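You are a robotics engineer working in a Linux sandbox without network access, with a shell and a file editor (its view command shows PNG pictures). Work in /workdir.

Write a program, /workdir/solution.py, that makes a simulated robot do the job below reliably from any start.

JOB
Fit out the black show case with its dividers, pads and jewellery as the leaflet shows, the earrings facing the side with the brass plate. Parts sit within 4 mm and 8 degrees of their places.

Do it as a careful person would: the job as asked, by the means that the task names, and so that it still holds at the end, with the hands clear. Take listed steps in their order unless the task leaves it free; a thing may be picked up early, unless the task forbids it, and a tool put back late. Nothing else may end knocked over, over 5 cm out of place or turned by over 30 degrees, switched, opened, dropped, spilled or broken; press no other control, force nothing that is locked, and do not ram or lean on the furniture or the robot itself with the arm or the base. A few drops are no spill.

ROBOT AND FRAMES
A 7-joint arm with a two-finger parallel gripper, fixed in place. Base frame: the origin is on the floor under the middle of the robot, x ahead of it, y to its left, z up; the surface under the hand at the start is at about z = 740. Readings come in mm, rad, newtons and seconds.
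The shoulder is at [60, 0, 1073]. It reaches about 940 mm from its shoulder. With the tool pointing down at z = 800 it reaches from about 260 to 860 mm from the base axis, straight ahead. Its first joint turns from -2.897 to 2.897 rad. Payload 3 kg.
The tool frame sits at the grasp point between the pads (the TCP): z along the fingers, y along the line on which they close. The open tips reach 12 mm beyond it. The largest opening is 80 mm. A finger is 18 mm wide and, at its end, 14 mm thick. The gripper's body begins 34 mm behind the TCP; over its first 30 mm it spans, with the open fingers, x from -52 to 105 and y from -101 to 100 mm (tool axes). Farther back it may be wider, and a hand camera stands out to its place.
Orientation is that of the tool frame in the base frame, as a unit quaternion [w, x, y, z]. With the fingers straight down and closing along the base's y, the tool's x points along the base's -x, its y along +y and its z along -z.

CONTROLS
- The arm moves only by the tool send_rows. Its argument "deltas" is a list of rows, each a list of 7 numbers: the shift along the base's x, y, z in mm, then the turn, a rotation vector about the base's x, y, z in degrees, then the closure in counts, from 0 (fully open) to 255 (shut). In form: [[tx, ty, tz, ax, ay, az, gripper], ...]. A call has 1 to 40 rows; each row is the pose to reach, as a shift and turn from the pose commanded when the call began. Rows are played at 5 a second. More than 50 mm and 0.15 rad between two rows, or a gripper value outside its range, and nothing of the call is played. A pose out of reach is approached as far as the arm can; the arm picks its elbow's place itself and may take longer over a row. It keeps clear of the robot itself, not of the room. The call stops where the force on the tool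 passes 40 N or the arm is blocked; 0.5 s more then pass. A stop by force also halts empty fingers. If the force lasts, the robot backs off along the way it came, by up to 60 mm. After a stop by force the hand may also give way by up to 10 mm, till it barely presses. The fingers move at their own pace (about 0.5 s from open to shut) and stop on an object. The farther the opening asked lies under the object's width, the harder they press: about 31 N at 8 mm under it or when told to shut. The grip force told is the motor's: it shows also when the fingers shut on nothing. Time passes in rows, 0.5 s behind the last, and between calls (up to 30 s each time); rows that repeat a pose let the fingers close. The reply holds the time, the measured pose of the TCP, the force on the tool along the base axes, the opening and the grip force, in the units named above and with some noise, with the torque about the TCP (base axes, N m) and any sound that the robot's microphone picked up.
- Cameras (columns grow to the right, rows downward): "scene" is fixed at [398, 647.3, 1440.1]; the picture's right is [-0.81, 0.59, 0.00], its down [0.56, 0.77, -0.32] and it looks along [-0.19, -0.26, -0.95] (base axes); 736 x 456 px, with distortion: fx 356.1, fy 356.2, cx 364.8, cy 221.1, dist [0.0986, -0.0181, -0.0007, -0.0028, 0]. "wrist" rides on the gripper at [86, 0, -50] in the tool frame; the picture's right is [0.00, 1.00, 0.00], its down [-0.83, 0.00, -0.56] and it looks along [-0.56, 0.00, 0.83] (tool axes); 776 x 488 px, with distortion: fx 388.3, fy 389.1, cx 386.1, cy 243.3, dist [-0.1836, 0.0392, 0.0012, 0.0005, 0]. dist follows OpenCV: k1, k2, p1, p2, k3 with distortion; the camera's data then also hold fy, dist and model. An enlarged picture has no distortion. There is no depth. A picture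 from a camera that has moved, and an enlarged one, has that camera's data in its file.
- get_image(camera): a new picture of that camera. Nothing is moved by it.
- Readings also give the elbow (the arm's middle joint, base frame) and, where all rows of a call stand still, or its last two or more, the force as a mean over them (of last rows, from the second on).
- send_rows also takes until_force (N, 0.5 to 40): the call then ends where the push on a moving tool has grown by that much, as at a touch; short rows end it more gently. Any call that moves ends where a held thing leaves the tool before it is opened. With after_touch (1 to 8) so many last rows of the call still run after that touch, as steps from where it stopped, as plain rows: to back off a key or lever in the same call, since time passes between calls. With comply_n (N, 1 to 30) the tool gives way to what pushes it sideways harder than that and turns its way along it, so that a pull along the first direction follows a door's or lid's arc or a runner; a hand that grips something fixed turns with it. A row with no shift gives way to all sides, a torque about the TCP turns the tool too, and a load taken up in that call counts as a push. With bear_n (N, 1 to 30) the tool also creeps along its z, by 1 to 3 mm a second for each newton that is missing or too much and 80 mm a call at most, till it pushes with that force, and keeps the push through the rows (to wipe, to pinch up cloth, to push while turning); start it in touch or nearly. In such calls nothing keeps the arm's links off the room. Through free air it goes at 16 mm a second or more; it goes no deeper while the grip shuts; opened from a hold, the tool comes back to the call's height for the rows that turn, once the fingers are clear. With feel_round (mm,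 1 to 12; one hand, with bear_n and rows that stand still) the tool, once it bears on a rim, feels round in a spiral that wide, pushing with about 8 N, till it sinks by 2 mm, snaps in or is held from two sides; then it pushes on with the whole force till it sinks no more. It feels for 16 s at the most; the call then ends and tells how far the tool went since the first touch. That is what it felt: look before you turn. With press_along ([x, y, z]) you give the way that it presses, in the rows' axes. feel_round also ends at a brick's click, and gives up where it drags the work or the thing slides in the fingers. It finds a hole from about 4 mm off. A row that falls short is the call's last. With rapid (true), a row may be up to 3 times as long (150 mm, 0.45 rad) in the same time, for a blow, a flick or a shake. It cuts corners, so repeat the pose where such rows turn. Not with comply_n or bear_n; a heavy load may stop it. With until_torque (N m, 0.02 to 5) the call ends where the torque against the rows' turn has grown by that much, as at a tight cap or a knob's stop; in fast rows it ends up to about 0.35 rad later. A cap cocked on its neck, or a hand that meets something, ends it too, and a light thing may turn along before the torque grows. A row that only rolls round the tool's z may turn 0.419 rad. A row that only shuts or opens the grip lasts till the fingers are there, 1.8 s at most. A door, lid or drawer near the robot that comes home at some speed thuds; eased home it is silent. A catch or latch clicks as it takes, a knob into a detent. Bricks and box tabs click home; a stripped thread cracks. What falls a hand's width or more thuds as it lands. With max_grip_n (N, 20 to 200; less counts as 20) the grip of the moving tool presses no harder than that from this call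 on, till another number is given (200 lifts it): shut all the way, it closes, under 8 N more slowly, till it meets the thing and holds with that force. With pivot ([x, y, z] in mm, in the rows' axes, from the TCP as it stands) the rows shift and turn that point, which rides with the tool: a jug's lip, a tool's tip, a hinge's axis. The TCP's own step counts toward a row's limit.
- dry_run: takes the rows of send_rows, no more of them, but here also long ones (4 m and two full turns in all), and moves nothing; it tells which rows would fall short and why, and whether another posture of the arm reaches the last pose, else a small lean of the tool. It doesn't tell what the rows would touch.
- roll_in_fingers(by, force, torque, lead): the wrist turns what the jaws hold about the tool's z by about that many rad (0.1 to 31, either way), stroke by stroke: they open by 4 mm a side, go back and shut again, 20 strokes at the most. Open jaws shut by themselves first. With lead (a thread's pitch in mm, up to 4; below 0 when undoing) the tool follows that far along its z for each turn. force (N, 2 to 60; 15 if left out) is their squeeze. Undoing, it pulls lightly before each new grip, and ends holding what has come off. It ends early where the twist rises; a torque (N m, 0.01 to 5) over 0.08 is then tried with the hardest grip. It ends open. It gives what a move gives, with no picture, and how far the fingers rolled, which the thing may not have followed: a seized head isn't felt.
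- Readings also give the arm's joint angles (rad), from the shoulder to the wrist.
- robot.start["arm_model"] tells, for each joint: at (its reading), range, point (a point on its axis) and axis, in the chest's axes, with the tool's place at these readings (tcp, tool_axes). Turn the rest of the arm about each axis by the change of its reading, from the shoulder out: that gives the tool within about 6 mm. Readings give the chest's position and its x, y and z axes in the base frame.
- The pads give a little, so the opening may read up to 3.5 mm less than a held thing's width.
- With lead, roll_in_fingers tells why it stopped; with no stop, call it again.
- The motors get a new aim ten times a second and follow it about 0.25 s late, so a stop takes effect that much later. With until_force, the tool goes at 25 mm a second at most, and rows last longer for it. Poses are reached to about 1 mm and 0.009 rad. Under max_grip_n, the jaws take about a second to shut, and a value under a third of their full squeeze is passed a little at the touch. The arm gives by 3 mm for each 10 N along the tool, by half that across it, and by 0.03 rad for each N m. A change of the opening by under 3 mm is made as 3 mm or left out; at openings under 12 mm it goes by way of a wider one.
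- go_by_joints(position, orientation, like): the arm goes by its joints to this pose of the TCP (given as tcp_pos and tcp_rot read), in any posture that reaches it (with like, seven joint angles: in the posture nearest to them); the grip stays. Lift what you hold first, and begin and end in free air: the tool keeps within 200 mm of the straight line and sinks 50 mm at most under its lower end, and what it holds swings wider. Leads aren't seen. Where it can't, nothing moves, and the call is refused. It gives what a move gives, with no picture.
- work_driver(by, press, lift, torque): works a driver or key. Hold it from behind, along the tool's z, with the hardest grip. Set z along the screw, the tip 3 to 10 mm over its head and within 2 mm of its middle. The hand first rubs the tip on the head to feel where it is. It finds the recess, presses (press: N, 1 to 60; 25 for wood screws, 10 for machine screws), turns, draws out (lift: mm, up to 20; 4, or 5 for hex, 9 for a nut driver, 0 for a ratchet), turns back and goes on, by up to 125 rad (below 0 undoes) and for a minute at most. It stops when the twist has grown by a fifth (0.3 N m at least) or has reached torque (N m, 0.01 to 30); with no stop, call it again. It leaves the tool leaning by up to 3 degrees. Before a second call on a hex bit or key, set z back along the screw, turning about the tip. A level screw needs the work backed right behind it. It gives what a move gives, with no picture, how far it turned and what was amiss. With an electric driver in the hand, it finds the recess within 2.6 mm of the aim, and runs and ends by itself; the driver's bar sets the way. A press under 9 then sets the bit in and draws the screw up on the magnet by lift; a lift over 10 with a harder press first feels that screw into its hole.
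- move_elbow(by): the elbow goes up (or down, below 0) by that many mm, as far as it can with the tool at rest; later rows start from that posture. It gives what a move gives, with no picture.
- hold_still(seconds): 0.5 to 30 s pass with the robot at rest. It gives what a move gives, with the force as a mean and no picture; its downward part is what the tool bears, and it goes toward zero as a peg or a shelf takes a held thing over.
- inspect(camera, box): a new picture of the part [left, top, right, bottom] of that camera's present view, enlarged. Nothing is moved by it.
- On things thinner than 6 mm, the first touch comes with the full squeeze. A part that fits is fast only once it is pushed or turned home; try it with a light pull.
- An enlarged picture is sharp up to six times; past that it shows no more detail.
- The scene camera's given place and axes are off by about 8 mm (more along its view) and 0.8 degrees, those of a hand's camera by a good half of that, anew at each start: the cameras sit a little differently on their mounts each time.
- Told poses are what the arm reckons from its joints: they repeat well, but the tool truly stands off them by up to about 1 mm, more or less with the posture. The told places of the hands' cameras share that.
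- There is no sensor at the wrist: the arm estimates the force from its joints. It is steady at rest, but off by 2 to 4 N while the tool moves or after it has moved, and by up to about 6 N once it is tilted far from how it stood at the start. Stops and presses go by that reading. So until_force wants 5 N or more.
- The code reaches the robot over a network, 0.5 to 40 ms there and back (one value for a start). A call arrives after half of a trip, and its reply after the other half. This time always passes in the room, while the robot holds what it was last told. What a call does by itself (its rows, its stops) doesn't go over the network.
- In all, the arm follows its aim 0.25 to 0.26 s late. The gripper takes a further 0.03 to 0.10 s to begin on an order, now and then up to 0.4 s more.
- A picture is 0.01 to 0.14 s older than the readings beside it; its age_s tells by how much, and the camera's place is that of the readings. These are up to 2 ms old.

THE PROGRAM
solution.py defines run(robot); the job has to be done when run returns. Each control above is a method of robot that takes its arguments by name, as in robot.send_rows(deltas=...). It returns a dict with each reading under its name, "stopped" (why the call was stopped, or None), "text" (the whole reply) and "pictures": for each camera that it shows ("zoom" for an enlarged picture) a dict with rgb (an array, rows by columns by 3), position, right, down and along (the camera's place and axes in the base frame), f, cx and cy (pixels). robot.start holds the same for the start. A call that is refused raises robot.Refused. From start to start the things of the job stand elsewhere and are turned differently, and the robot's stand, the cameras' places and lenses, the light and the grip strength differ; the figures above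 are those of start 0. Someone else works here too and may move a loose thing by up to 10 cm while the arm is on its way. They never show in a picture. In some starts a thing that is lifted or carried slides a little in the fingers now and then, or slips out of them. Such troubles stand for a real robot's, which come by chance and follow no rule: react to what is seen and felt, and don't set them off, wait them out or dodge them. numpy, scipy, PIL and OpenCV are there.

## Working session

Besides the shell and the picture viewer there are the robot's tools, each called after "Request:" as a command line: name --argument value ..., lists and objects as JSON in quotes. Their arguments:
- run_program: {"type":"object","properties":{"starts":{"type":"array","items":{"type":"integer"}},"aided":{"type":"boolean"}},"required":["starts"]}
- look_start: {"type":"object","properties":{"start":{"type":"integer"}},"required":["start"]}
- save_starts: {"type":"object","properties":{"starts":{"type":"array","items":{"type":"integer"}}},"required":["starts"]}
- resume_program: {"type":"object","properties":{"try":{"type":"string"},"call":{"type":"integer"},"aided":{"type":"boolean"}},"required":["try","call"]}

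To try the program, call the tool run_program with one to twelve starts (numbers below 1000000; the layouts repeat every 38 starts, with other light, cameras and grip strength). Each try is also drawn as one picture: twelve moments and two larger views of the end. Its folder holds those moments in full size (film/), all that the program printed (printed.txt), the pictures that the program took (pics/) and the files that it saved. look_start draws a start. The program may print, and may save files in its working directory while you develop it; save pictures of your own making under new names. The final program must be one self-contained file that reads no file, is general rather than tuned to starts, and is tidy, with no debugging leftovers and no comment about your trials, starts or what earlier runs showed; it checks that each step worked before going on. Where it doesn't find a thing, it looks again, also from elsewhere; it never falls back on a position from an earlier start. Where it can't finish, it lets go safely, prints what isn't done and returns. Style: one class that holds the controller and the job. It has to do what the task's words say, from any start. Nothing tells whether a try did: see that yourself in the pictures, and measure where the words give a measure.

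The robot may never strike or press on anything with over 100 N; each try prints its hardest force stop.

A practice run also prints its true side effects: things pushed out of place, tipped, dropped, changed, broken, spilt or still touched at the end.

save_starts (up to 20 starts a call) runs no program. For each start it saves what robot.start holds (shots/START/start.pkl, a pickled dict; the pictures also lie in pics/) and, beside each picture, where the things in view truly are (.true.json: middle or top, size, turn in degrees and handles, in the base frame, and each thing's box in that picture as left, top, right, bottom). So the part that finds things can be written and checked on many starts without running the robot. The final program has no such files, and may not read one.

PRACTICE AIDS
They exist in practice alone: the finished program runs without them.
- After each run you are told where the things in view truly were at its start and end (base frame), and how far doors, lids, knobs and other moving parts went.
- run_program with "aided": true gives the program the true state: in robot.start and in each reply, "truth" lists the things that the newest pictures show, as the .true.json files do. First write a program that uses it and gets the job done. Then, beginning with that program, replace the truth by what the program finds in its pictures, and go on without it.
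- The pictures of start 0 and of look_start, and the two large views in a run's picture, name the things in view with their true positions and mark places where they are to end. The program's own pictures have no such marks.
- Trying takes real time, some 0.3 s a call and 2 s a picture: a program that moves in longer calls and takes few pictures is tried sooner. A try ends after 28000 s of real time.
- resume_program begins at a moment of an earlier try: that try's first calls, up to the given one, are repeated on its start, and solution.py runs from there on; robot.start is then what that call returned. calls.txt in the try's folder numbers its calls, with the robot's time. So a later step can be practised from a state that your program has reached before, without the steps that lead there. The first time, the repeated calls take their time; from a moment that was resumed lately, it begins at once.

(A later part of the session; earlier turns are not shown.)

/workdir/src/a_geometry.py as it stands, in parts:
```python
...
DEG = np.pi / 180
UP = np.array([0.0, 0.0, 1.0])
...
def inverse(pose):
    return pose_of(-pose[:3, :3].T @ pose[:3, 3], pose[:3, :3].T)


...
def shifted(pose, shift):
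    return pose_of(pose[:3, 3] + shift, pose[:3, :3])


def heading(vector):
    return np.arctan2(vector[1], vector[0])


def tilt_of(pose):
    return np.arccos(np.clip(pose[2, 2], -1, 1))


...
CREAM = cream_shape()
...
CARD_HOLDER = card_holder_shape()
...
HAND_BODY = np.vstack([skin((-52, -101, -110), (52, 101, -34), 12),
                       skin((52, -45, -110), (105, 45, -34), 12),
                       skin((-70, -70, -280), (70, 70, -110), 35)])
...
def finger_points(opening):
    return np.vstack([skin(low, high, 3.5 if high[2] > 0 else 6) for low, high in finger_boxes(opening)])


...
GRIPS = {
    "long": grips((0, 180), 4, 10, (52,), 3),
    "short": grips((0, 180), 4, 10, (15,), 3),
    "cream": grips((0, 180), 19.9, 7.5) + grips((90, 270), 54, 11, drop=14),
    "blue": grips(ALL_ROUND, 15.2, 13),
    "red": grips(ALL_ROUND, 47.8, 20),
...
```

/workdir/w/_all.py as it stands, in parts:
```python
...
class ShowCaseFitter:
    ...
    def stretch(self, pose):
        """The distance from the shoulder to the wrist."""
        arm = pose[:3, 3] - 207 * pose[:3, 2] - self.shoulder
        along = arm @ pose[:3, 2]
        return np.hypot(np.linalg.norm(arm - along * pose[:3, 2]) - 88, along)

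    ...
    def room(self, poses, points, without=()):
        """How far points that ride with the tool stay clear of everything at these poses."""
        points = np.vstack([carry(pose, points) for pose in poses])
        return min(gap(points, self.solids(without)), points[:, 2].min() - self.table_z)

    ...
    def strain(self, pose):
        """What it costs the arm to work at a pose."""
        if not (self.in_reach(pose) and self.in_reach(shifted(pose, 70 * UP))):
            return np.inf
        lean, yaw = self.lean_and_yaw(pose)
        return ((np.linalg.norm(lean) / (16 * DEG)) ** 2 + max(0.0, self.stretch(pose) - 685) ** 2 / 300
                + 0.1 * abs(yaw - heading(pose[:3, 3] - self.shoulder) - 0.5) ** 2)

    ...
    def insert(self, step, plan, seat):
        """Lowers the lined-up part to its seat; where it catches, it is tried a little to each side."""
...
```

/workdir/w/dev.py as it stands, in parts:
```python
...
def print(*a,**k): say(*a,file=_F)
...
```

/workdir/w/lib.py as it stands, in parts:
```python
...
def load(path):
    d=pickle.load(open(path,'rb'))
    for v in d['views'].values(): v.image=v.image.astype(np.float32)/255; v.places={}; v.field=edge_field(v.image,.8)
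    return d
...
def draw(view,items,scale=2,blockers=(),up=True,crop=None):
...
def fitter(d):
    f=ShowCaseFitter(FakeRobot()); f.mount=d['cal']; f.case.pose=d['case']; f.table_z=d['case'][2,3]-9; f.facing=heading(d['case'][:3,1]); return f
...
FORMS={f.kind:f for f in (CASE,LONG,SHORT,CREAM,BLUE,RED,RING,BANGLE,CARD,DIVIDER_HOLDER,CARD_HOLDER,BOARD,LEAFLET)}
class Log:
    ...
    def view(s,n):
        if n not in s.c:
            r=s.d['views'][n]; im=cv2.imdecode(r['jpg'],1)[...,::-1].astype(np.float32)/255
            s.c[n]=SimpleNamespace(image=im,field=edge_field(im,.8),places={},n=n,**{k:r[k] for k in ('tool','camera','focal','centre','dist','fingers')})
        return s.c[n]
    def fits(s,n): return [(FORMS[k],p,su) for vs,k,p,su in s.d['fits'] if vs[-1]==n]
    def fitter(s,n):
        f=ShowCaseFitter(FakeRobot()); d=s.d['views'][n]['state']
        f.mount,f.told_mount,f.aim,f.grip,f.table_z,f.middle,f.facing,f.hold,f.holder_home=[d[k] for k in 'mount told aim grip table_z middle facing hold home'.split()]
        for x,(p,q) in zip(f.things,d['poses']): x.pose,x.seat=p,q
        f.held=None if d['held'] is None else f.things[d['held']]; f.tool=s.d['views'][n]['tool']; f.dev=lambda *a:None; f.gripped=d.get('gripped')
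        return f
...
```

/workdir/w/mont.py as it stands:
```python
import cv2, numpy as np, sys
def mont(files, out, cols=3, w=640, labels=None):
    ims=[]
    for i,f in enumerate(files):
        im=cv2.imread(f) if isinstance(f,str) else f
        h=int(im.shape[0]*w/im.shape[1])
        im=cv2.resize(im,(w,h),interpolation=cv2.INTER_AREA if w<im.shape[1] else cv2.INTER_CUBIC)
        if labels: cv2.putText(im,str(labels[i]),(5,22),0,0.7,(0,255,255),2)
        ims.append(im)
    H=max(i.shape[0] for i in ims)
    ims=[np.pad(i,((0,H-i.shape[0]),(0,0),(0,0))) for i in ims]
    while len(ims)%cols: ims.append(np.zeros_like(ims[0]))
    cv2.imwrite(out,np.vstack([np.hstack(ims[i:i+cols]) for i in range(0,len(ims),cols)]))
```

```bash
cd /workdir; for r in 114 115 117 120 125 127 139; do echo "#### $r"; grep -v "^      \(held\|miss\|pad\|insert\|seat\)" runs/016_start$r/dev.txt | grep -v "touch F\|-> True\|line_up.*-> P\|examine.*-> view\|plan .*-> plan" | awk '/^== step/{s=$0;next}{if(s){print substr(s,1,40);s=""};print}' | cut -c1-210 | uniq | head -40; done
```

```text
#### 114
   measure_case -> [[view1,view2,view3,view4],[view5,view6,view7]] case:0.96 case:0.87 case:0.95 case:0.71 case:0.78 case:0.91  v7
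prepare True ['black card', 'teal card', 'pink card']
== step 8 blue/blue call 282 t 398 real 
   ! call 295 stopped in row 7: the held thing left the tool; the commanded pose is now the measured one F [0.5, 0.4, 0.0] open 0.0 at [636.6, 311.3, 840.1] 
   travel P(636.0 311.8 840.1 y-135.13 t180.0) -> False   v67
   line_up blue/blue P(0.0 0.0 0.0 y180.00 t0.0) -> None   v67
SLIP blue at [636.9 311.4 760. ] v 69 [{'name': 'blue finger pad', 'centre': [662.0, 272.0, 800.0], 'size': [75.0, 75.0, 42.0], 'yaw': -45.0, 'tilt': 0, 'foot_top_z': [779.0, 821.0]}]
== step 13 card/black call 381 t 521 rea
   seek black card None -> False ring:0.81 ring:0.78 ring:0.77 card:0.23 card:0.19 card:0.19  v92
   examine black card -> None ring:0.81 ring:0.78 ring:0.77 card:0.23 card:0.19 card:0.19  v92
   fit_part card/black -> False ring:0.81 ring:0.78 ring:0.77 card:0.23 card:0.19 card:0.19  v92
== step 14 card/teal call 413 t 565 real
   seek teal card None -> False ring:0.81 ring:0.69 ring:0.78 card:0.26 card:0.26 card:0.26  v100
   examine teal card -> None ring:0.81 ring:0.69 ring:0.78 card:0.26 card:0.26 card:0.26  v100
   fit_part card/teal -> False ring:0.81 ring:0.69 ring:0.78 card:0.26 card:0.26 card:0.26  v100
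== step 15 card/pink call 445 t 611 real
   seek pink card None -> False ring:0.82 ring:0.65 ring:0.73 card:0.24 card:0.24 card:0.15  v108
   examine pink card -> None ring:0.82 ring:0.65 ring:0.73 card:0.24 card:0.24 card:0.15  v108
   fit_part card/pink -> False ring:0.82 ring:0.65 ring:0.73 card:0.24 card:0.24 card:0.15  v108
end t 660 real 1143
#### 115
   measure_case -> [[view1,view2,view3,view4],[view5,view6,view7]] case:0.87 case:0.82 case:0.91 case:0.85 case:0.82 case:0.95  v7
prepare True []
== step 5 cream/cream call 186 t 259 rea
   plan cream cream/cream -> None   v43
   plan cream -> None   v43
   bring_nearer cream view43 -> False   v43
   plan cream cream/cream -> None   v44
   fit_part cream/cream -> False crea:0.88 crea:0.88  v44
== step 6 blue/blue call 250 t 267 real 
   plan blue blue/blue -> None   v45
   plan blue -> None   v45
   bring_nearer blue view45 -> False   v45
   ! call 299 None F [0.2, 1.0, 1.1] open 32.3 at [209.6, 473.8, 865.2] t: 281.6
tcp_pos: [209.6, 473.8, 865.2]
tcp_rot: [0.212, -0.385, 0.894, 0.089]
force: [0.2, 1.0, 1.1]
torque: [-0.16, -0.12, 0.45]
grip_width: 32.3
gripper_force: 0.0
joint angles: [2.855, -1.724, -1.63, 2.55, -2.168, 1.604, 1.419]
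elbow: [382.1, -9.0, 1020.0]
out of reach, approached as far as the 
   travel P(206.9 475.1 864.5 y-135.49 t152.5) -> False   v45
   plan blue blue/blue -> None   v46
   fit_part blue/blue -> False blue:0.95 blue:0.95  v46
== step 8 blue/blue call 350 t 326 real 
   plan blue blue/blue -> None   v52
   plan blue -> None   v52
   bring_nearer blue view52 -> False   v52
   plan blue blue/blue -> None   v53
   fit_part blue/blue -> False blue:0.94 blue:0.94  v53
== step 15 card/pink call 508 t 460 real
end t 517 real 958
#### 117
   measure_case -> [[view1,view2,view3,view4],[view5,view6,view7]] case:0.97 case:0.93 case:0.91 case:0.77 case:0.82 case:0.96  v7
prepare True []
== step 5 cream/cream call 196 t 274 rea
   plan cream cream/cream -> None   v47
   plan cream -> None   v47
   bring_nearer cream view47 -> False   v47
   plan cream cream/cream -> None   v48
   fit_part cream/cream -> False crea:0.51 crea:0.87 crea:0.87 crea:0.48 crea:0.87 crea:0.87  v48
== step 15 card/pink call 467 t 598 real
   check_seat pink card card/pink -> False case:0.81 card:0.78  v110
end t 636 real 1184
#### 120
   measure_case -> [[view1,view2,view3,view4],[view5,view6,view7]] case:0.92 case:0.92 case:0.95 case:0.86 case:0.81 case:0.87  v7
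prepare True []
== step 4 cream/cream call 155 t 217 rea
   take cream plan(c0.3 lean 0/0 yaw 133/133 open 32) -> False  open 31.5 v34
   refit cream 4 -> False crea:0.08  v35
   ! call 183 stopped in row 5: the held thing left the tool; the commanded pose is now the measured one F [0.7, 0.1, -1.2] open 0.0 at [410.0, 540.3, 825.2] 
   travel P(558.3 427.5 834.1 y-47.28 t180.0) -> False   v38
   line_up cream/cream P(0.0 0.0 0.0 y180.00 t0.0) -> None   v38
SLIP cream at [410.5 539.8 760. ] v 40 [{'name': 'cream slotted pad', 'centre': [368.0, 575.0, 758.0], 'size': [75.0, 75.0, 19.0], 'yaw': -47.0, 'tilt': 0, 'foot_top_z': [749.0, 768.0]}]
   ! call 206 stopped in row 5: the held thing left the tool; the commanded pose is now the measured one F [-0.8, 1.3, -0.1] open 0.0 at [367.8, 574.4, 781.5] 
SLIP cream at [367.2 574.  760. ] v 44 [{'name': 'cream slotted pad', 'centre': [368.0, 575.0, 758.0], 'size': [75.0, 75.0, 19.0], 'yaw': -47.0, 'tilt': 0, 'foot_top_z': [749.0, 768.0]}]
== step 13 card/black call 491 t 631 rea
   refit black card 4 -> False card:0.23  v140
== step 15 card/pink call 756 t 943 real
   ! call 768 stopped in row 12: the held thing left the tool; the commanded pose is now the measured one F [-0.9, 1.6, -1.2] open 0.0 at [669.7, 314.1, 914.9] 
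   travel P(503.3 485.2 876.6 y-47.08 t180.0) -> False   v159
   line_up card/pink P(0.0 0.0 0.0 y0.00 t0.0) -> None   v159
   view_of [669.3 314.3 760. ] 200 -> None   v160
SLIP pink card at [669.3 314.3 760. ] v None [{'name': 'pink earring card', 'centre': [677.0, 253.0, 756.0], 'size': [50.0, 5.0, 64.0], 'yaw': -47.0, 'tilt': 104, 'foot_top_z': [746.0, 767.0]}]
end t 971 real 1683
#### 125
   measure_case -> [[view1,view2,view3,view4],[view5,view6,view7]] case:0.93 case:0.89 case:0.90 case:0.84 case:0.72 case:0.92  v7
prepare True []
== step 10 ring/gold call 351 t 465 real
   plan gold ring ring/gold -> None   v81
   plan gold ring -> None   v81
   bring_nearer gold ring view81 -> False   v81
   take gold ring plan(c4.2 lean 22/8 yaw 165/1 open 34 drop2) -> False card:0.54 bang:0.55 ring:0.58 ring:0.69 ring:0.69 ring:0.58 open 33.6 v86
   take gold ring plan(c4.0 lean 21/8 yaw 166/1 open 34 drop2) -> False bang:0.56 ring:0.58 ring:0.59 ring:0.69 ring:0.70 ring:0.58 open 33.6 v91
   take gold ring plan(c4.0 lean 22/8 yaw 167/1 open 34 drop2) -> False ring:0.63 ring:0.51 ring:0.56 ring:0.67 ring:0.67 ring:0.63 open 33.6 v96
   view_of [ 620.35 -156.65  754.08] 400 -> None   v98
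   view_of [ 625.76 -446.6   754.08] 400 -> None   v98
   view_of [614.94 133.3  754.08] 400 -> None   v98
   take gold ring plan(c5.2 lean 28/8 yaw -177/1 open 34 drop2) -> False ring:0.34 ring:0.45 ring:0.65 ring:0.66 open 33.6 v98
   ! call 508 None F [4.2, -0.5, 0.3] open 33.6 at [473.2, 115.1, 763.3] t: 643.1
tcp_pos: [473.2, 115.1, 763.3]
tcp_rot: [-0.054, 0.973, -0.075, 0.212]
force: [4.2, -0.5, 0.3]
torque: [0.2, 0.42, 0.08]
grip_width: 33.6
gripper_force: 0.0
joint angles: [0.442, 0.531, -0.138, 2.747, 0.0, -0.567, -2.649]
elbow: [273.0, 88.0, 1304.0]
out of reach, approached as far as the a
   take gold ring plan(c5.0 lean 24/8 yaw 169/1 open 34 drop2) -> False card:0.56 bang:0.56 ring:0.58 ring:0.70 ring:0.70 ring:0.62 open 33.6 v103
   fit_part ring/gold -> False card:0.56 bang:0.56 ring:0.58 ring:0.70 ring:0.70 ring:0.62  v103
== step 15 card/pink call 673 t 863 real
end t 959 real 1500
#### 127
   measure_case -> [[view1,view2,view3,view4],[view5,view6,view7]] case:0.98 case:0.88 case:0.97 case:0.83 case:0.81 case:0.93  v7
prepare True []
== step 5 cream/cream call 178 t 256 rea
   plan cream cream/cream -> None   v41
   plan cream -> None   v41
   bring_nearer cream view41 -> False   v41
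   plan cream cream/cream -> None   v42
   fit_part cream/cream -> False crea:0.94 crea:0.94 crea:0.93 crea:0.93  v42
== step 12 ring/silver call 348 t 466 re
   ! call 358 None F [0.1, -0.4, -0.1] open 33.9 at [356.8, 297.3, 773.1] t: 483.5
tcp_pos: [356.8, 297.3, 773.1]
tcp_rot: [-0.091, 0.901, 0.376, 0.199]
force: [0.1, -0.4, -0.1]
torque: [0.07, -0.01, -0.01]
grip_width: 33.9
gripper_force: 0.0
joint angles: [0.757, 0.485, 0.009, 2.787, -0.038, -0.571, -3.129]
elbow: [218.9, 151.8, 1314.1]
out of reach, approached as far as
   view_of [536.69 324.83 755.98] 400 -> None   v75
   view_of [738.85 116.91 755.98] 400 -> None   v75
   view_of [334.53 532.74 755.98] 400 -> None   v75
   take silver ring plan(c4.8 lean 25/8 yaw -135/75 open 34 drop2) -> False ring:0.39 ring:0.43 ring:0.83 ring:0.83 open 33.9 v75
== step 15 card/pink call 457 t 584 real
   plan pink card card/pink -> None   v91
end t 687 real 1176
#### 139
   measure_case -> [[view1,view2,view3,view4],[view5,view6,view7]] case:0.92 case:0.95 case:0.93 case:0.81 case:0.82 case:0.92  v7
prepare True ['black card', 'teal card', 'pink card']
== step 5 cream/cream call 186 t 261 rea
   take cream plan(c2.0 lean 8/8 yaw 45/134 open 32) -> False crea:0.86 open 32.0 v41
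   refit cream 4 -> False crea:0.08  v42
   plan cream cream/cream -> None   v44
   plan cream -> None   v44
   bring_nearer cream view44 -> False   v44
   plan cream cream/cream -> None   v45
   fit_part cream/cream -> False crea:0.48 card:0.24 card:0.24 card:0.14 crea:0.92 crea:0.92  v45
== step 8 blue/blue call 273 t 364 real 
   ! call 286 stopped in row 9: the held thing left the tool; the commanded pose is now the measured one F [-0.6, 0.0, 0.4] open 0.0 at [399.4, 467.7, 833.2] 
   travel P(532.9 276.8 839.7 y-120.75 t180.0) -> False   v59
   line_up blue/blue P(0.0 0.0 0.0 y180.00 t0.0) -> None   v59
SLIP blue at [399.3 467.2 760. ] v 61 [{'name': 'blue finger pad', 'centre': [364.0, 519.0, 770.0], 'size': [75.0, 75.0, 42.0], 'yaw': -16.0, 'tilt': 0, 'foot_top_z': [749.0, 791.0]}]
== step 13 card/black call 431 t 562 rea
   seek black card None -> False card:0.23 card:0.15 card:0.11 card:0.22 card:0.22 card:0.28  v97
   examine black card -> None card:0.23 card:0.15 card:0.11 card:0.22 card:0.22 card:0.28  v97
   fit_part card/black -> False card:0.23 card:0.15 card:0.11 card:0.22 card:0.22 card:0.28  v97
== step 15 card/pink call 463 t 606 real
   seek pink card None -> False card:0.35 card:0.58 card:0.51 card:0.40 card:0.32 card:0.40  v105
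   examine pink card -> None card:0.35 card:0.58 card:0.51 card:0.40 card:0.32 card:0.40  v105
   fit_part card/pink -> False card:0.35 card:0.58 card:0.51 card:0.40 card:0.32 card:0.40  v105
end t 653 real 1147
```

```bash
cd /workdir; ls runs/016_start115 runs/016_start115/film | head -40; python - <<'E'
import pickle
d=pickle.load(open('/workdir/shots/0/start.pkl','rb'))
m=d['arm_model']
for k,v in m.items(): print(k,v)
E
grep -v "^      " runs/016_start115/dev.txt | sed -n 1,60p | cut -c1-150
```

```text
runs/016_start115:
calls.txt
dev.txt
film
film.png
log.pkl
pics
printed.txt
solution.py

runs/016_start115/film:
00_0s.png
01_29s.png
02_71s.png
03_94s.png
04_124s.png
05_159s.png
06_190s.png
07_238s.png
08_299s.png
09_373s.png
10_440s.png
11_517s.png
at [1.07425, -0.41312, 0.01937, 2.65953, 0.01012, 0.8957, 1.08559]
range [[-2.86234, 2.86234], [-1.72788, 1.72788], [-2.86234, 2.86234], [0.10472, 3.03687], [-2.86234, 2.86234], [-0.57596, 3.12414], [-3.64774, 2.07694]]
point [[60.0, 0.0, 0.0], [60.0, 0.0, 0.0], [-0.4, -111.5, 289.4], [34.1, -44.4, 322.5], [197.2, 266.7, 146.8], [197.2, 266.7, 146.8], [238.2, 344.5, 39.7]]
axis [[0.0, 0.0, 1.0], [-0.8792, 0.4765, 0.0], [-0.1913, -0.353, 0.9159], [-0.8875, 0.4608, -0.0078], [0.3639, 0.6903, -0.6254], [-0.8846, 0.4664, 0.0001], [-0.0003, -0.0003, -1.0]]
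slides [False, False, False, False, False, False, False]
tcp [238.2, 344.5, -60.3]
tool_axes [[-1.0, 0.0001, 0.0003], [0.0001, 1.0, -0.0003], [-0.0003, -0.0003, -1.0]]
   measure_case -> [[view1,view2,view3,view4],[view5,view6,view7]] case:0.87 case:0.82 case:0.91 case:0.85 case:0.82 case:0.95  v7
   find_plate -> True   v7
prepare True []
== step 0 long/pale wood call 32 t 38 real 137
   examine pale wood long -> view8 long:0.95  v8
   plan pale wood long long/pale wood -> plan(c0.8 lean 0/0 yaw 135/135 open 16)   v8
   take pale wood long plan(c0.8 lean 0/0 yaw 135/135 open 16) -> True long:0.95 open 3.4 v9
   line_up long/pale wood P(0.0 0.0 0.0 y180.00 t0.0) -> P(567.8 313.1 754.5 y-45.11 t0.2) long:0.84 long:0.84 case:0.93 long:0.85 long:0.85 case:0.95
   ! call 60 stopped in row 18: touch F [1.5, -0.4, 1.7] open 3.4 at [604.4, 276.9, 776.3] 
   check_seat pale wood long long/pale wood -> True case:0.90 long:0.97  v15
== step 1 short/pale wood call 66 t 107 real 216
   examine pale wood short -> view16 shor:0.97  v16
   plan pale wood short short/pale wood -> plan(c2.7 lean 0/0 yaw 135/45 open 16)   v16
   take pale wood short plan(c2.7 lean 0/0 yaw 135/45 open 16) -> True shor:0.96 open 3.4 v17
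   line_up short/pale wood P(0.0 0.0 0.0 y0.00 t0.0) -> P(539.1 342.1 754.5 y44.76 t0.0) shor:0.98 shor:0.97 case:0.81 shor:0.98 shor:0.98 case:0.80  
   ! call 92 stopped in row 27: touch F [-0.4, -0.4, 1.7] open 3.4 at [529.0, 331.4, 776.4] 
   check_seat pale wood short short/pale wood -> True case:0.95 shor:0.97  v22
== step 2 short/pale wood call 98 t 146 real 297
   examine pale wood short -> view23 shor:0.93  v23
   plan pale wood short short/pale wood -> plan(c1.2 lean 0/0 yaw 135/45 open 16)   v23
   take pale wood short plan(c1.2 lean 0/0 yaw 135/45 open 16) -> True shor:0.92 open 3.4 v24
   line_up short/pale wood P(0.0 0.0 0.0 y-0.00 t0.0) -> P(595.6 285.3 755.2 y44.70 t0.2) shor:0.98 shor:0.99 case:0.82 shor:0.98 shor:0.99 case:0.82 
   ! call 125 stopped in row 27: touch F [0.4, 0.7, 1.5] open 3.4 at [585.9, 275.0, 776.6] 
   check_seat pale wood short short/pale wood -> True case:0.91 shor:0.93  v30
== step 3 cream/cream call 131 t 191 real 392
   examine cream -> view31 crea:0.83  v31
   plan cream cream/cream -> plan(c0.3 lean 0/0 yaw 64/135 open 32)   v31
   take cream plan(c0.3 lean 0/0 yaw 64/135 open 32) -> True crea:0.78 open 19.4 v32
   line_up cream/cream P(0.0 0.0 0.0 y-0.00 t0.0) -> P(540.1 398.4 754.5 y-45.13 t0.2) crea:0.75 crea:0.75 case:0.90 crea:0.75 crea:0.75 case:0.89  v3
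   check_seat cream cream/cream -> True case:0.81 crea:0.92  v36
== step 4 cream/cream call 159 t 226 real 460
   examine cream -> view37 crea:0.90  v37
   plan cream cream/cream -> plan(c0.3 lean 0/0 yaw 100/135 open 32)   v37
   take cream plan(c0.3 lean 0/0 yaw 100/135 open 32) -> True crea:0.84 open 19.4 v38
   line_up cream/cream P(0.0 0.0 0.0 y0.00 t0.0) -> P(597.2 341.0 754.3 y-45.19 t0.5) crea:0.73 crea:0.73 case:0.92 crea:0.77 crea:0.77 case:0.93  v41
   ! call 180 stopped in row 18: touch F [-0.2, 0.6, 2.6] open 19.4 at [596.7, 342.4, 774.2] 
   check_seat cream cream/cream -> True case:0.85 crea:0.84  v42
== step 5 cream/cream call 186 t 259 real 523
   examine cream -> view43 crea:0.88  v43
   plan cream cream/cream -> None   v43
   plan cream -> None   v43
   bring_nearer cream view43 -> False   v43
   examine cream -> view44 crea:0.88  v44
   plan cream cream/cream -> None   v44
   fit_part cream/cream -> False crea:0.88 crea:0.88  v44
== step 6 blue/blue call 250 t 267 real 550
   examine blue -> view45 blue:0.95  v45
   plan blue blue/blue -> None   v45
   plan blue -> None   v45
   bring_nearer blue view45 -> False   v45
   ! call 299 None F [0.2, 1.0, 1.1] open 32.3 at [209.6, 473.8, 865.2] t: 281.6
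tcp_pos: [209.6, 473.8, 865.2]
tcp_rot: [0.212, -0.385, 0.894, 0.089]
force: [0.2, 1.0, 1.1]
torque: [-0.16, -0.12, 0.45]
grip_width: 32.3
gripper_force: 0.0
joint angles: [2.855, -1.724, -1.63, 2.55, -2.168, 1.604, 1.419]
elbow: [382.1, -9.0, 1020.0]
out of reach, approached as far as the 
```

View /workdir/runs/016_start115/film.png

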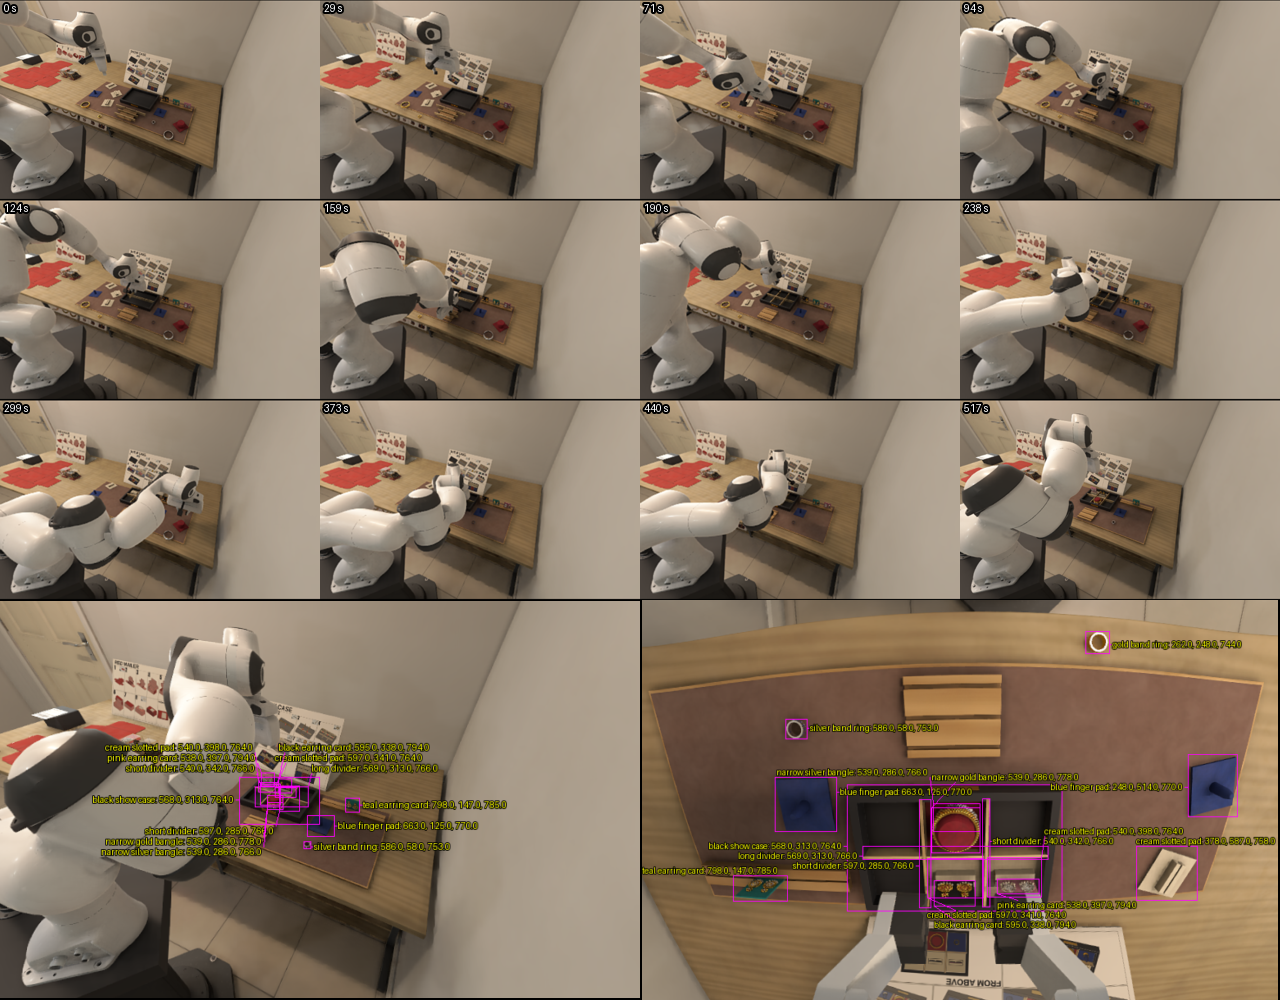

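```bash
cd /workdir; export OMP_NUM_THREADS=1; cat > w/t22.py <<'E'
import sys; sys.path.insert(0,'/workdir/w')
from lib import *
for run,n in (('016_start117',48),('016_start127',42),('016_start139',45)):
    L=Log(run); f=L.fitter(n); it=[p for p in f.parts if p.form is CREAM and p.seat is None][0]
    it.pose=max([x for x in L.fits(n) if x[0].kind=='cream'],key=lambda x:x[2])[1]
    print(run,it.pose[:3,3],heading(it.pose[:3,0])/DEG,tilt_of(it.pose)/DEG,'radial',heading(it.pose[:3,3]-f.shoulder)/DEG, np.hypot(*(it.pose[:3,3]-f.shoulder)[:2]), 'in leaflet',(inverse(f.leaflet.pose)@it.pose)[:3,3])
    for g in GRIPS['cream']:
        t=it.pose@g.pose
        if f.stretch(shifted(t,0*UP))<725:
            way=[shifted(t,h*UP) for h in (0,4,22,45)]; fp=finger_points(g.width+7)
            print('   w%.0f lean %.0f stretch %.0f/%.0f strain %.1f floor %.1f beside %.1f body %.1f'%(g.width,np.arccos(-t[2,2])/DEG,f.stretch(t),f.stretch(shifted(t,70*UP)),f.strain(t),f.room(way[:1],fp,[it]),f.room(way[1:],fp,[it]),f.room(way,HAND_BODY,[it])))
E
python w/t22.py; python - <<'E'
import sys; sys.path.insert(0,'/workdir/w')
from lib import *
ims=[]
for run,n in (('016_start114',6),('016_start139',6)):
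    L=Log(run); f=L.fitter(8); 
    print((inverse(f.board.pose)@f.card_holder.pose)[:3,3])
    F=[(FORMS[k],p) for vs,k,p,su in L.d['fits'] if k=='card' and vs[-1]==7]
    ims.append(draw(L.view(n),[(CARD_HOLDER,f.card_holder.pose)]+[(a,b,(0,0,255)) for a,b in F],2)[:600])
cv2.imwrite('/workdir/w/m.png',np.vstack(ims))
E
```

```text
016_start117 [340.24 791.8  742.95] -46.730424950954955 7.628842380537073 radial 70.51817723087774 839.9942007279195 in leaflet [-380.36  -64.08    4.56]
   w54 lean 16 stretch 715/706 strain inf floor 16.1 beside 20.1 body 24.0
   w54 lean 24 stretch 698/687 strain 3.0 floor 16.0 beside 20.0 body 9.1
   w54 lean 32 stretch 684/671 strain 4.2 floor 15.8 beside 19.8 body -3.5
   w54 lean 16 stretch 715/706 strain inf floor 16.1 beside 20.1 body 38.7
   w54 lean 24 stretch 698/687 strain 3.3 floor 16.0 beside 20.0 body 30.7
   w54 lean 32 stretch 684/671 strain 4.6 floor 15.8 beside 19.8 body 22.3
016_start127 [476.45 687.72 745.24] -106.6012040566524 8.581716748292353 radial 58.81307473765691 804.0186296333794 in leaflet [-286.14 -129.81    5.64]
   w20 lean 9 stretch 701/693 strain 2.0 floor 6.4 beside 9.8 body 3.4
   w20 lean 17 stretch 679/669 strain 1.9 floor 6.3 beside 10.3 body 4.1
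   w20 lean 25 stretch 660/648 strain 3.2 floor 6.2 beside 10.2 body 12.7
   w20 lean 33 stretch 646/631 strain 5.0 floor 6.0 beside 10.0 body 14.0
   w20 lean 9 stretch 701/693 strain 1.2 floor 6.4 beside 9.8 body 3.4
   w20 lean 17 stretch 679/669 strain 1.1 floor 6.3 beside 10.3 body 4.1
   w20 lean 25 stretch 660/648 strain 2.4 floor 6.2 beside 10.2 body 4.6
   w20 lean 33 stretch 646/631 strain 4.2 floor 6.0 beside 10.0 body -4.3
016_start139 [440.83 789.65 739.78] -133.9278736439589 0.07908642544705798 radial 64.26151637209612 876.7324611992658 in leaflet [-350.75   23.42   -1.18]
   w20 lean 32 stretch 715/701 strain inf floor 7.6 beside 11.6 body 23.7
   w20 lean 40 stretch 706/689 strain 8.2 floor 7.6 beside 11.6 body 15.0
   w20 lean 32 stretch 715/701 strain inf floor 7.6 beside 11.6 body -4.4
   w20 lean 40 stretch 706/689 strain 7.8 floor 7.6 beside 11.6 body -19.0
[ 13.41 173.78   0.02]
[ 43.06 196.37   3.43]
```

View /workdir/w/m.png

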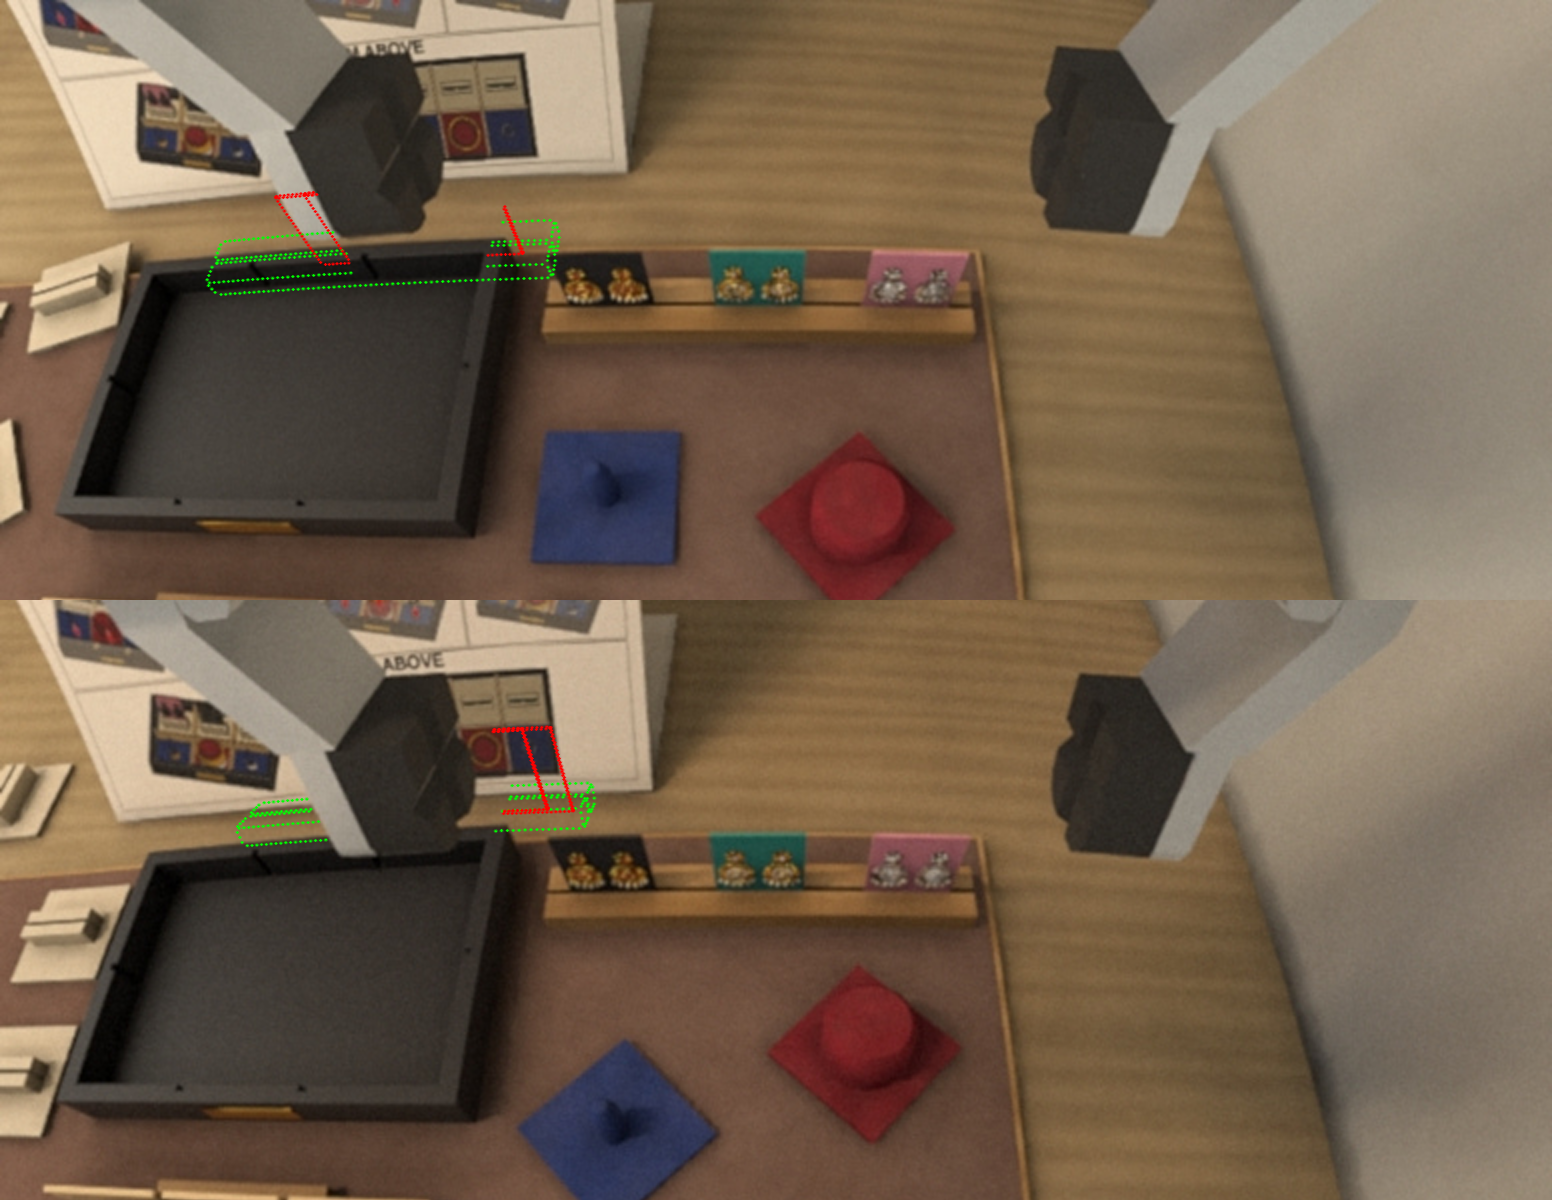

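```bash
cd /workdir; for r in 118 134 117; do echo "#### $r"; awk '/^== step 13/{p=1} p' runs/016_start$r/dev.txt | grep -v "^      pad" | cut -c1-150 | awk '/^== step 14/&&"'$r'"!="117"{exit}1' | tail -32; done
```

```text
#### 118
== step 13 card/black call 396 t 549 real 990
   examine black card -> view86 card:0.81  v86
   plan black card card/black -> plan(c0.5 lean 0/0 yaw 135/135 open 22)   v86
   take black card plan(c0.5 lean 0/0 yaw 135/135 open 22) -> True card:0.77 open 1.2 v87
      held 0.702 0.704 P(-0.2 0.2 -0.2 y-0.13 t0.2) P(-0.4 0.2 -0.0 y-0.16 t0.1)
      miss [  1.19  -0.42 -31.94   1.18  -0.26 -31.75]
      held 0.665 0.674 P(0.3 -0.1 -1.0 y0.54 t1.0) P(0.5 -0.1 -1.1 y0.51 t1.0)
      miss [-3.54 -0.34 -0.28 -3.54  0.13 -1.42]
      held 0.614 0.612 P(0.1 -0.1 -0.1 y0.78 t0.6) P(0.2 -0.0 -0.2 y0.73 t0.6)
      miss [ 0.88 -0.34  0.53  0.87 -0.04  1.14]
      held 0.679 0.669 P(-0.1 0.2 -0.1 y-0.00 t0.2) P(-0.2 0.3 -0.1 y-0.37 t0.2)
      miss [ 0.25  0.97 -0.49  0.28  0.32 -0.06]
      held 0.626 0.702 P(0.0 0.1 -0.1 y0.19 t0.2) P(0.7 -0.0 8.6 y0.20 t1.0)
      miss [-2.14 -0.33  9.96 -2.13 -0.11  8.92]
      held 0.568 0.642 P(-0.3 -0.1 -1.9 y0.26 t0.1) P(0.7 -0.6 3.8 y0.38 t1.3)
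      miss [-2.01 -0.34  4.67 -2.02  0.03  3.67]
      held 0.62 0.616 P(0.7 0.0 1.2 y0.35 t1.3) P(0.4 -0.1 4.8 y0.28 t0.5)
      miss [-2.74 -0.39  1.92 -2.74 -0.12  0.75]
      held 0.537 0.668 P(-0.0 -0.3 -0.5 y0.69 t0.4) P(1.1 -0.4 7.1 y0.53 t2.4)
      miss [-1.39 -0.27  5.88 -1.39 -0.14  5.06]
      held 0.673 0.691 P(0.7 -0.4 0.9 y0.26 t1.6) P(0.4 -0.4 3.3 y0.42 t1.2)
      miss [-2.99 -0.32  2.16 -2.98 -0.15  0.75]
   line_up card/black P(0.0 0.0 0.0 y0.00 t0.0) -> P(636.5 353.5 760.5 y-44.92 t0.2) card:0.54 card:0.67 case:0.81 card:0.67 card:0.69 case:0.83  v96
      insert None -2.33 [-0.3  1.3 -0.3]
      seat [ 1.28 -0.2  -2.26] 1.41 0.415
   check_seat black card card/black -> True case:0.87 card:0.42  v97
#### 134
== step 13 card/black call 482 t 623 real 1128
   examine black card -> view102 card:0.85  v102
   plan black card card/black -> plan(c0.5 lean 0/0 yaw 133/133 open 22)   v102
   take black card plan(c0.5 lean 0/0 yaw 133/133 open 22) -> True card:0.85 open 1.1 v103
      held 0.726 0.737 P(-0.1 0.4 0.5 y-0.03 t0.6) P(-0.1 0.4 0.6 y-0.03 t0.6)
      miss [  0.69   0.81 -31.99   0.7    0.66 -31.44]
      held 0.699 0.776 P(-0.0 0.4 -0.6 y0.20 t0.6) P(-0.0 0.8 6.2 y0.02 t1.0)
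      miss [ 0.05 -0.18  5.78  0.05 -0.3   6.06]
      held 0.642 0.774 P(-0.1 0.1 0.0 y0.26 t0.8) P(0.0 0.4 9.8 y0.10 t1.1)
      miss [ 1.16 -0.11  9.76  1.16 -0.02 10.48]
      held 0.641 0.796 P(-0.0 1.0 -0.7 y0.50 t1.2) P(-0.6 -0.4 -9.4 y-0.27 t1.7)
      miss [  3.06   1.13 -10.24   3.09   0.83  -8.84]
      held 0.748 0.745 P(0.0 0.0 -0.0 y0.05 t0.2) P(-0.0 0.0 0.0 y0.05 t0.2)
      miss [ 0.08 -0.32 -0.04  0.09 -0.52 -0.05]
      held 0.622 0.737 P(-0.1 0.0 -1.0 y-0.12 t0.3) P(1.2 -0.6 9.3 y0.07 t3.4)
      miss [-6.08 -0.09 10.94 -5.99 -0.17  8.07]
      held 0.614 0.64 P(0.2 -0.0 -0.3 y0.05 t1.0) P(0.3 -0.0 7.0 y0.02 t0.4)
      miss [-2.21 -0.39 -0.09 -2.2  -0.28 -0.91]
      held 0.597 0.667 P(-0.3 -0.4 -2.1 y0.47 t0.3) P(0.4 -0.9 8.8 y0.66 t0.9)
      miss [ 0.86 -0.47  9.35  0.84  0.03  9.56]
      held 0.687 0.688 P(0.4 -0.4 1.0 y0.22 t0.6) P(0.2 -0.5 1.1 y0.24 t0.7)
      miss [-1.06 -0.58  1.24 -1.07 -0.14  0.83]
   line_up card/black P(0.0 0.0 0.0 y0.00 t0.0) -> P(600.9 399.5 759.3 y-46.39 t0.1) card:0.60 card:0.67 case:0.77 card:0.69 card:0.69 case:0.76  v112
      insert None -2.04 [-2.7  1.4  0.8]
      seat [ 1.68  0.22 -1.83] 1.43 0.445
   check_seat black card card/black -> True case:0.90 card:0.45  v113
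#### 117
   plan black card card/black -> plan(c0.3 lean 0/0 yaw 134/134 open 22)   v97
   take black card plan(c0.3 lean 0/0 yaw 134/134 open 22) -> True card:0.81 open 1.3 v98
      held 0.797 0.8 P(-0.0 0.6 1.6 y0.17 t0.7) P(-0.4 0.6 2.1 y0.07 t0.6)
      miss [  0.4    0.68 -30.67   0.39   0.85 -30.31]
      held 0.865 0.866 P(-0.0 0.6 0.8 y0.01 t0.3) P(-0.3 0.7 1.1 y-0.08 t0.2)
      miss [-0.14 -0.53 -0.52 -0.14 -0.72 -0.79]
      held 0.824 0.825 P(-0.0 0.6 0.5 y-0.00 t0.2) P(-0.0 0.6 0.5 y0.02 t0.2)
      miss [-0.27  0.24  0.17 -0.25 -0.06 -0.22]
      held 0.773 0.774 P(-0.1 0.6 0.8 y-0.00 t0.3) P(-0.4 0.7 1.1 y-0.11 t0.2)
      miss [ 0.34 -0.72 -0.07  0.33 -0.59  0.04]
      held 0.708 0.706 P(-0.0 0.6 0.7 y0.01 t0.2) P(0.3 0.6 0.8 y0.08 t0.9)
      miss [-0.48 -0.16 -0.34 -0.47 -0.36 -0.38]
      held 0.792 0.794 P(0.0 0.6 0.6 y0.02 t0.1) P(-0.0 0.6 0.7 y0.03 t0.1)
      miss [-0.15 -0.26  0.21 -0.14 -0.36  0.08]
   line_up card/black P(0.0 0.0 0.0 y0.00 t0.0) -> P(477.7 509.2 758.3 y-46.25 t0.1) card:0.71 card:0.71 case:0.91 card:0.79 card:0.79 case:0.91  v104
   ! call 461 stopped in row 12: touch F [-2.1, -2.1, 0.7] open 1.3 at [478.4, 509.6, 827.5] 
      insert None 1.55 [-2.1 -2.1  0.7]
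      seat [ 0.56 -1.08  1.59] 4.68 0.953
   check_seat black card card/black -> True case:0.89 card:0.95  v105
== step 15 card/pink call 467 t 598 real 1137
   examine pink card -> view106 card:0.96  v106
   plan pink card card/pink -> plan(c0.4 lean 0/0 yaw 134/134 open 22)   v106
   take pink card plan(c0.4 lean 0/0 yaw 134/134 open 22) -> True card:0.78 open 1.3 v107
      held 0.931 0.932 P(0.2 0.6 1.3 y0.07 t0.2) P(0.0 0.6 1.5 y0.01 t0.2)
      miss [ -0.27   0.53 -30.87  -0.28   0.8  -30.89]
      held 0.817 0.818 P(0.2 0.6 1.4 y0.07 t0.2) P(-0.0 0.6 1.6 y0.02 t0.2)
      miss [-0.08 -0.07 -0.14 -0.08 -0.09 -0.19]
   line_up card/pink P(0.0 0.0 0.0 y0.00 t0.0) -> P(421.3 567.4 758.5 y-46.29 t0.1) card:0.93 card:0.93 case:0.83 card:0.82 card:0.82 case:0.87  v109
      insert None 1.36 [ 0.1 -0.4  3.2]
      seat [-1.39 -1.81  3.  ] 2.65 0.782
   check_seat pink card card/pink -> False case:0.81 card:0.78  v110
end t 636 real 1184
```

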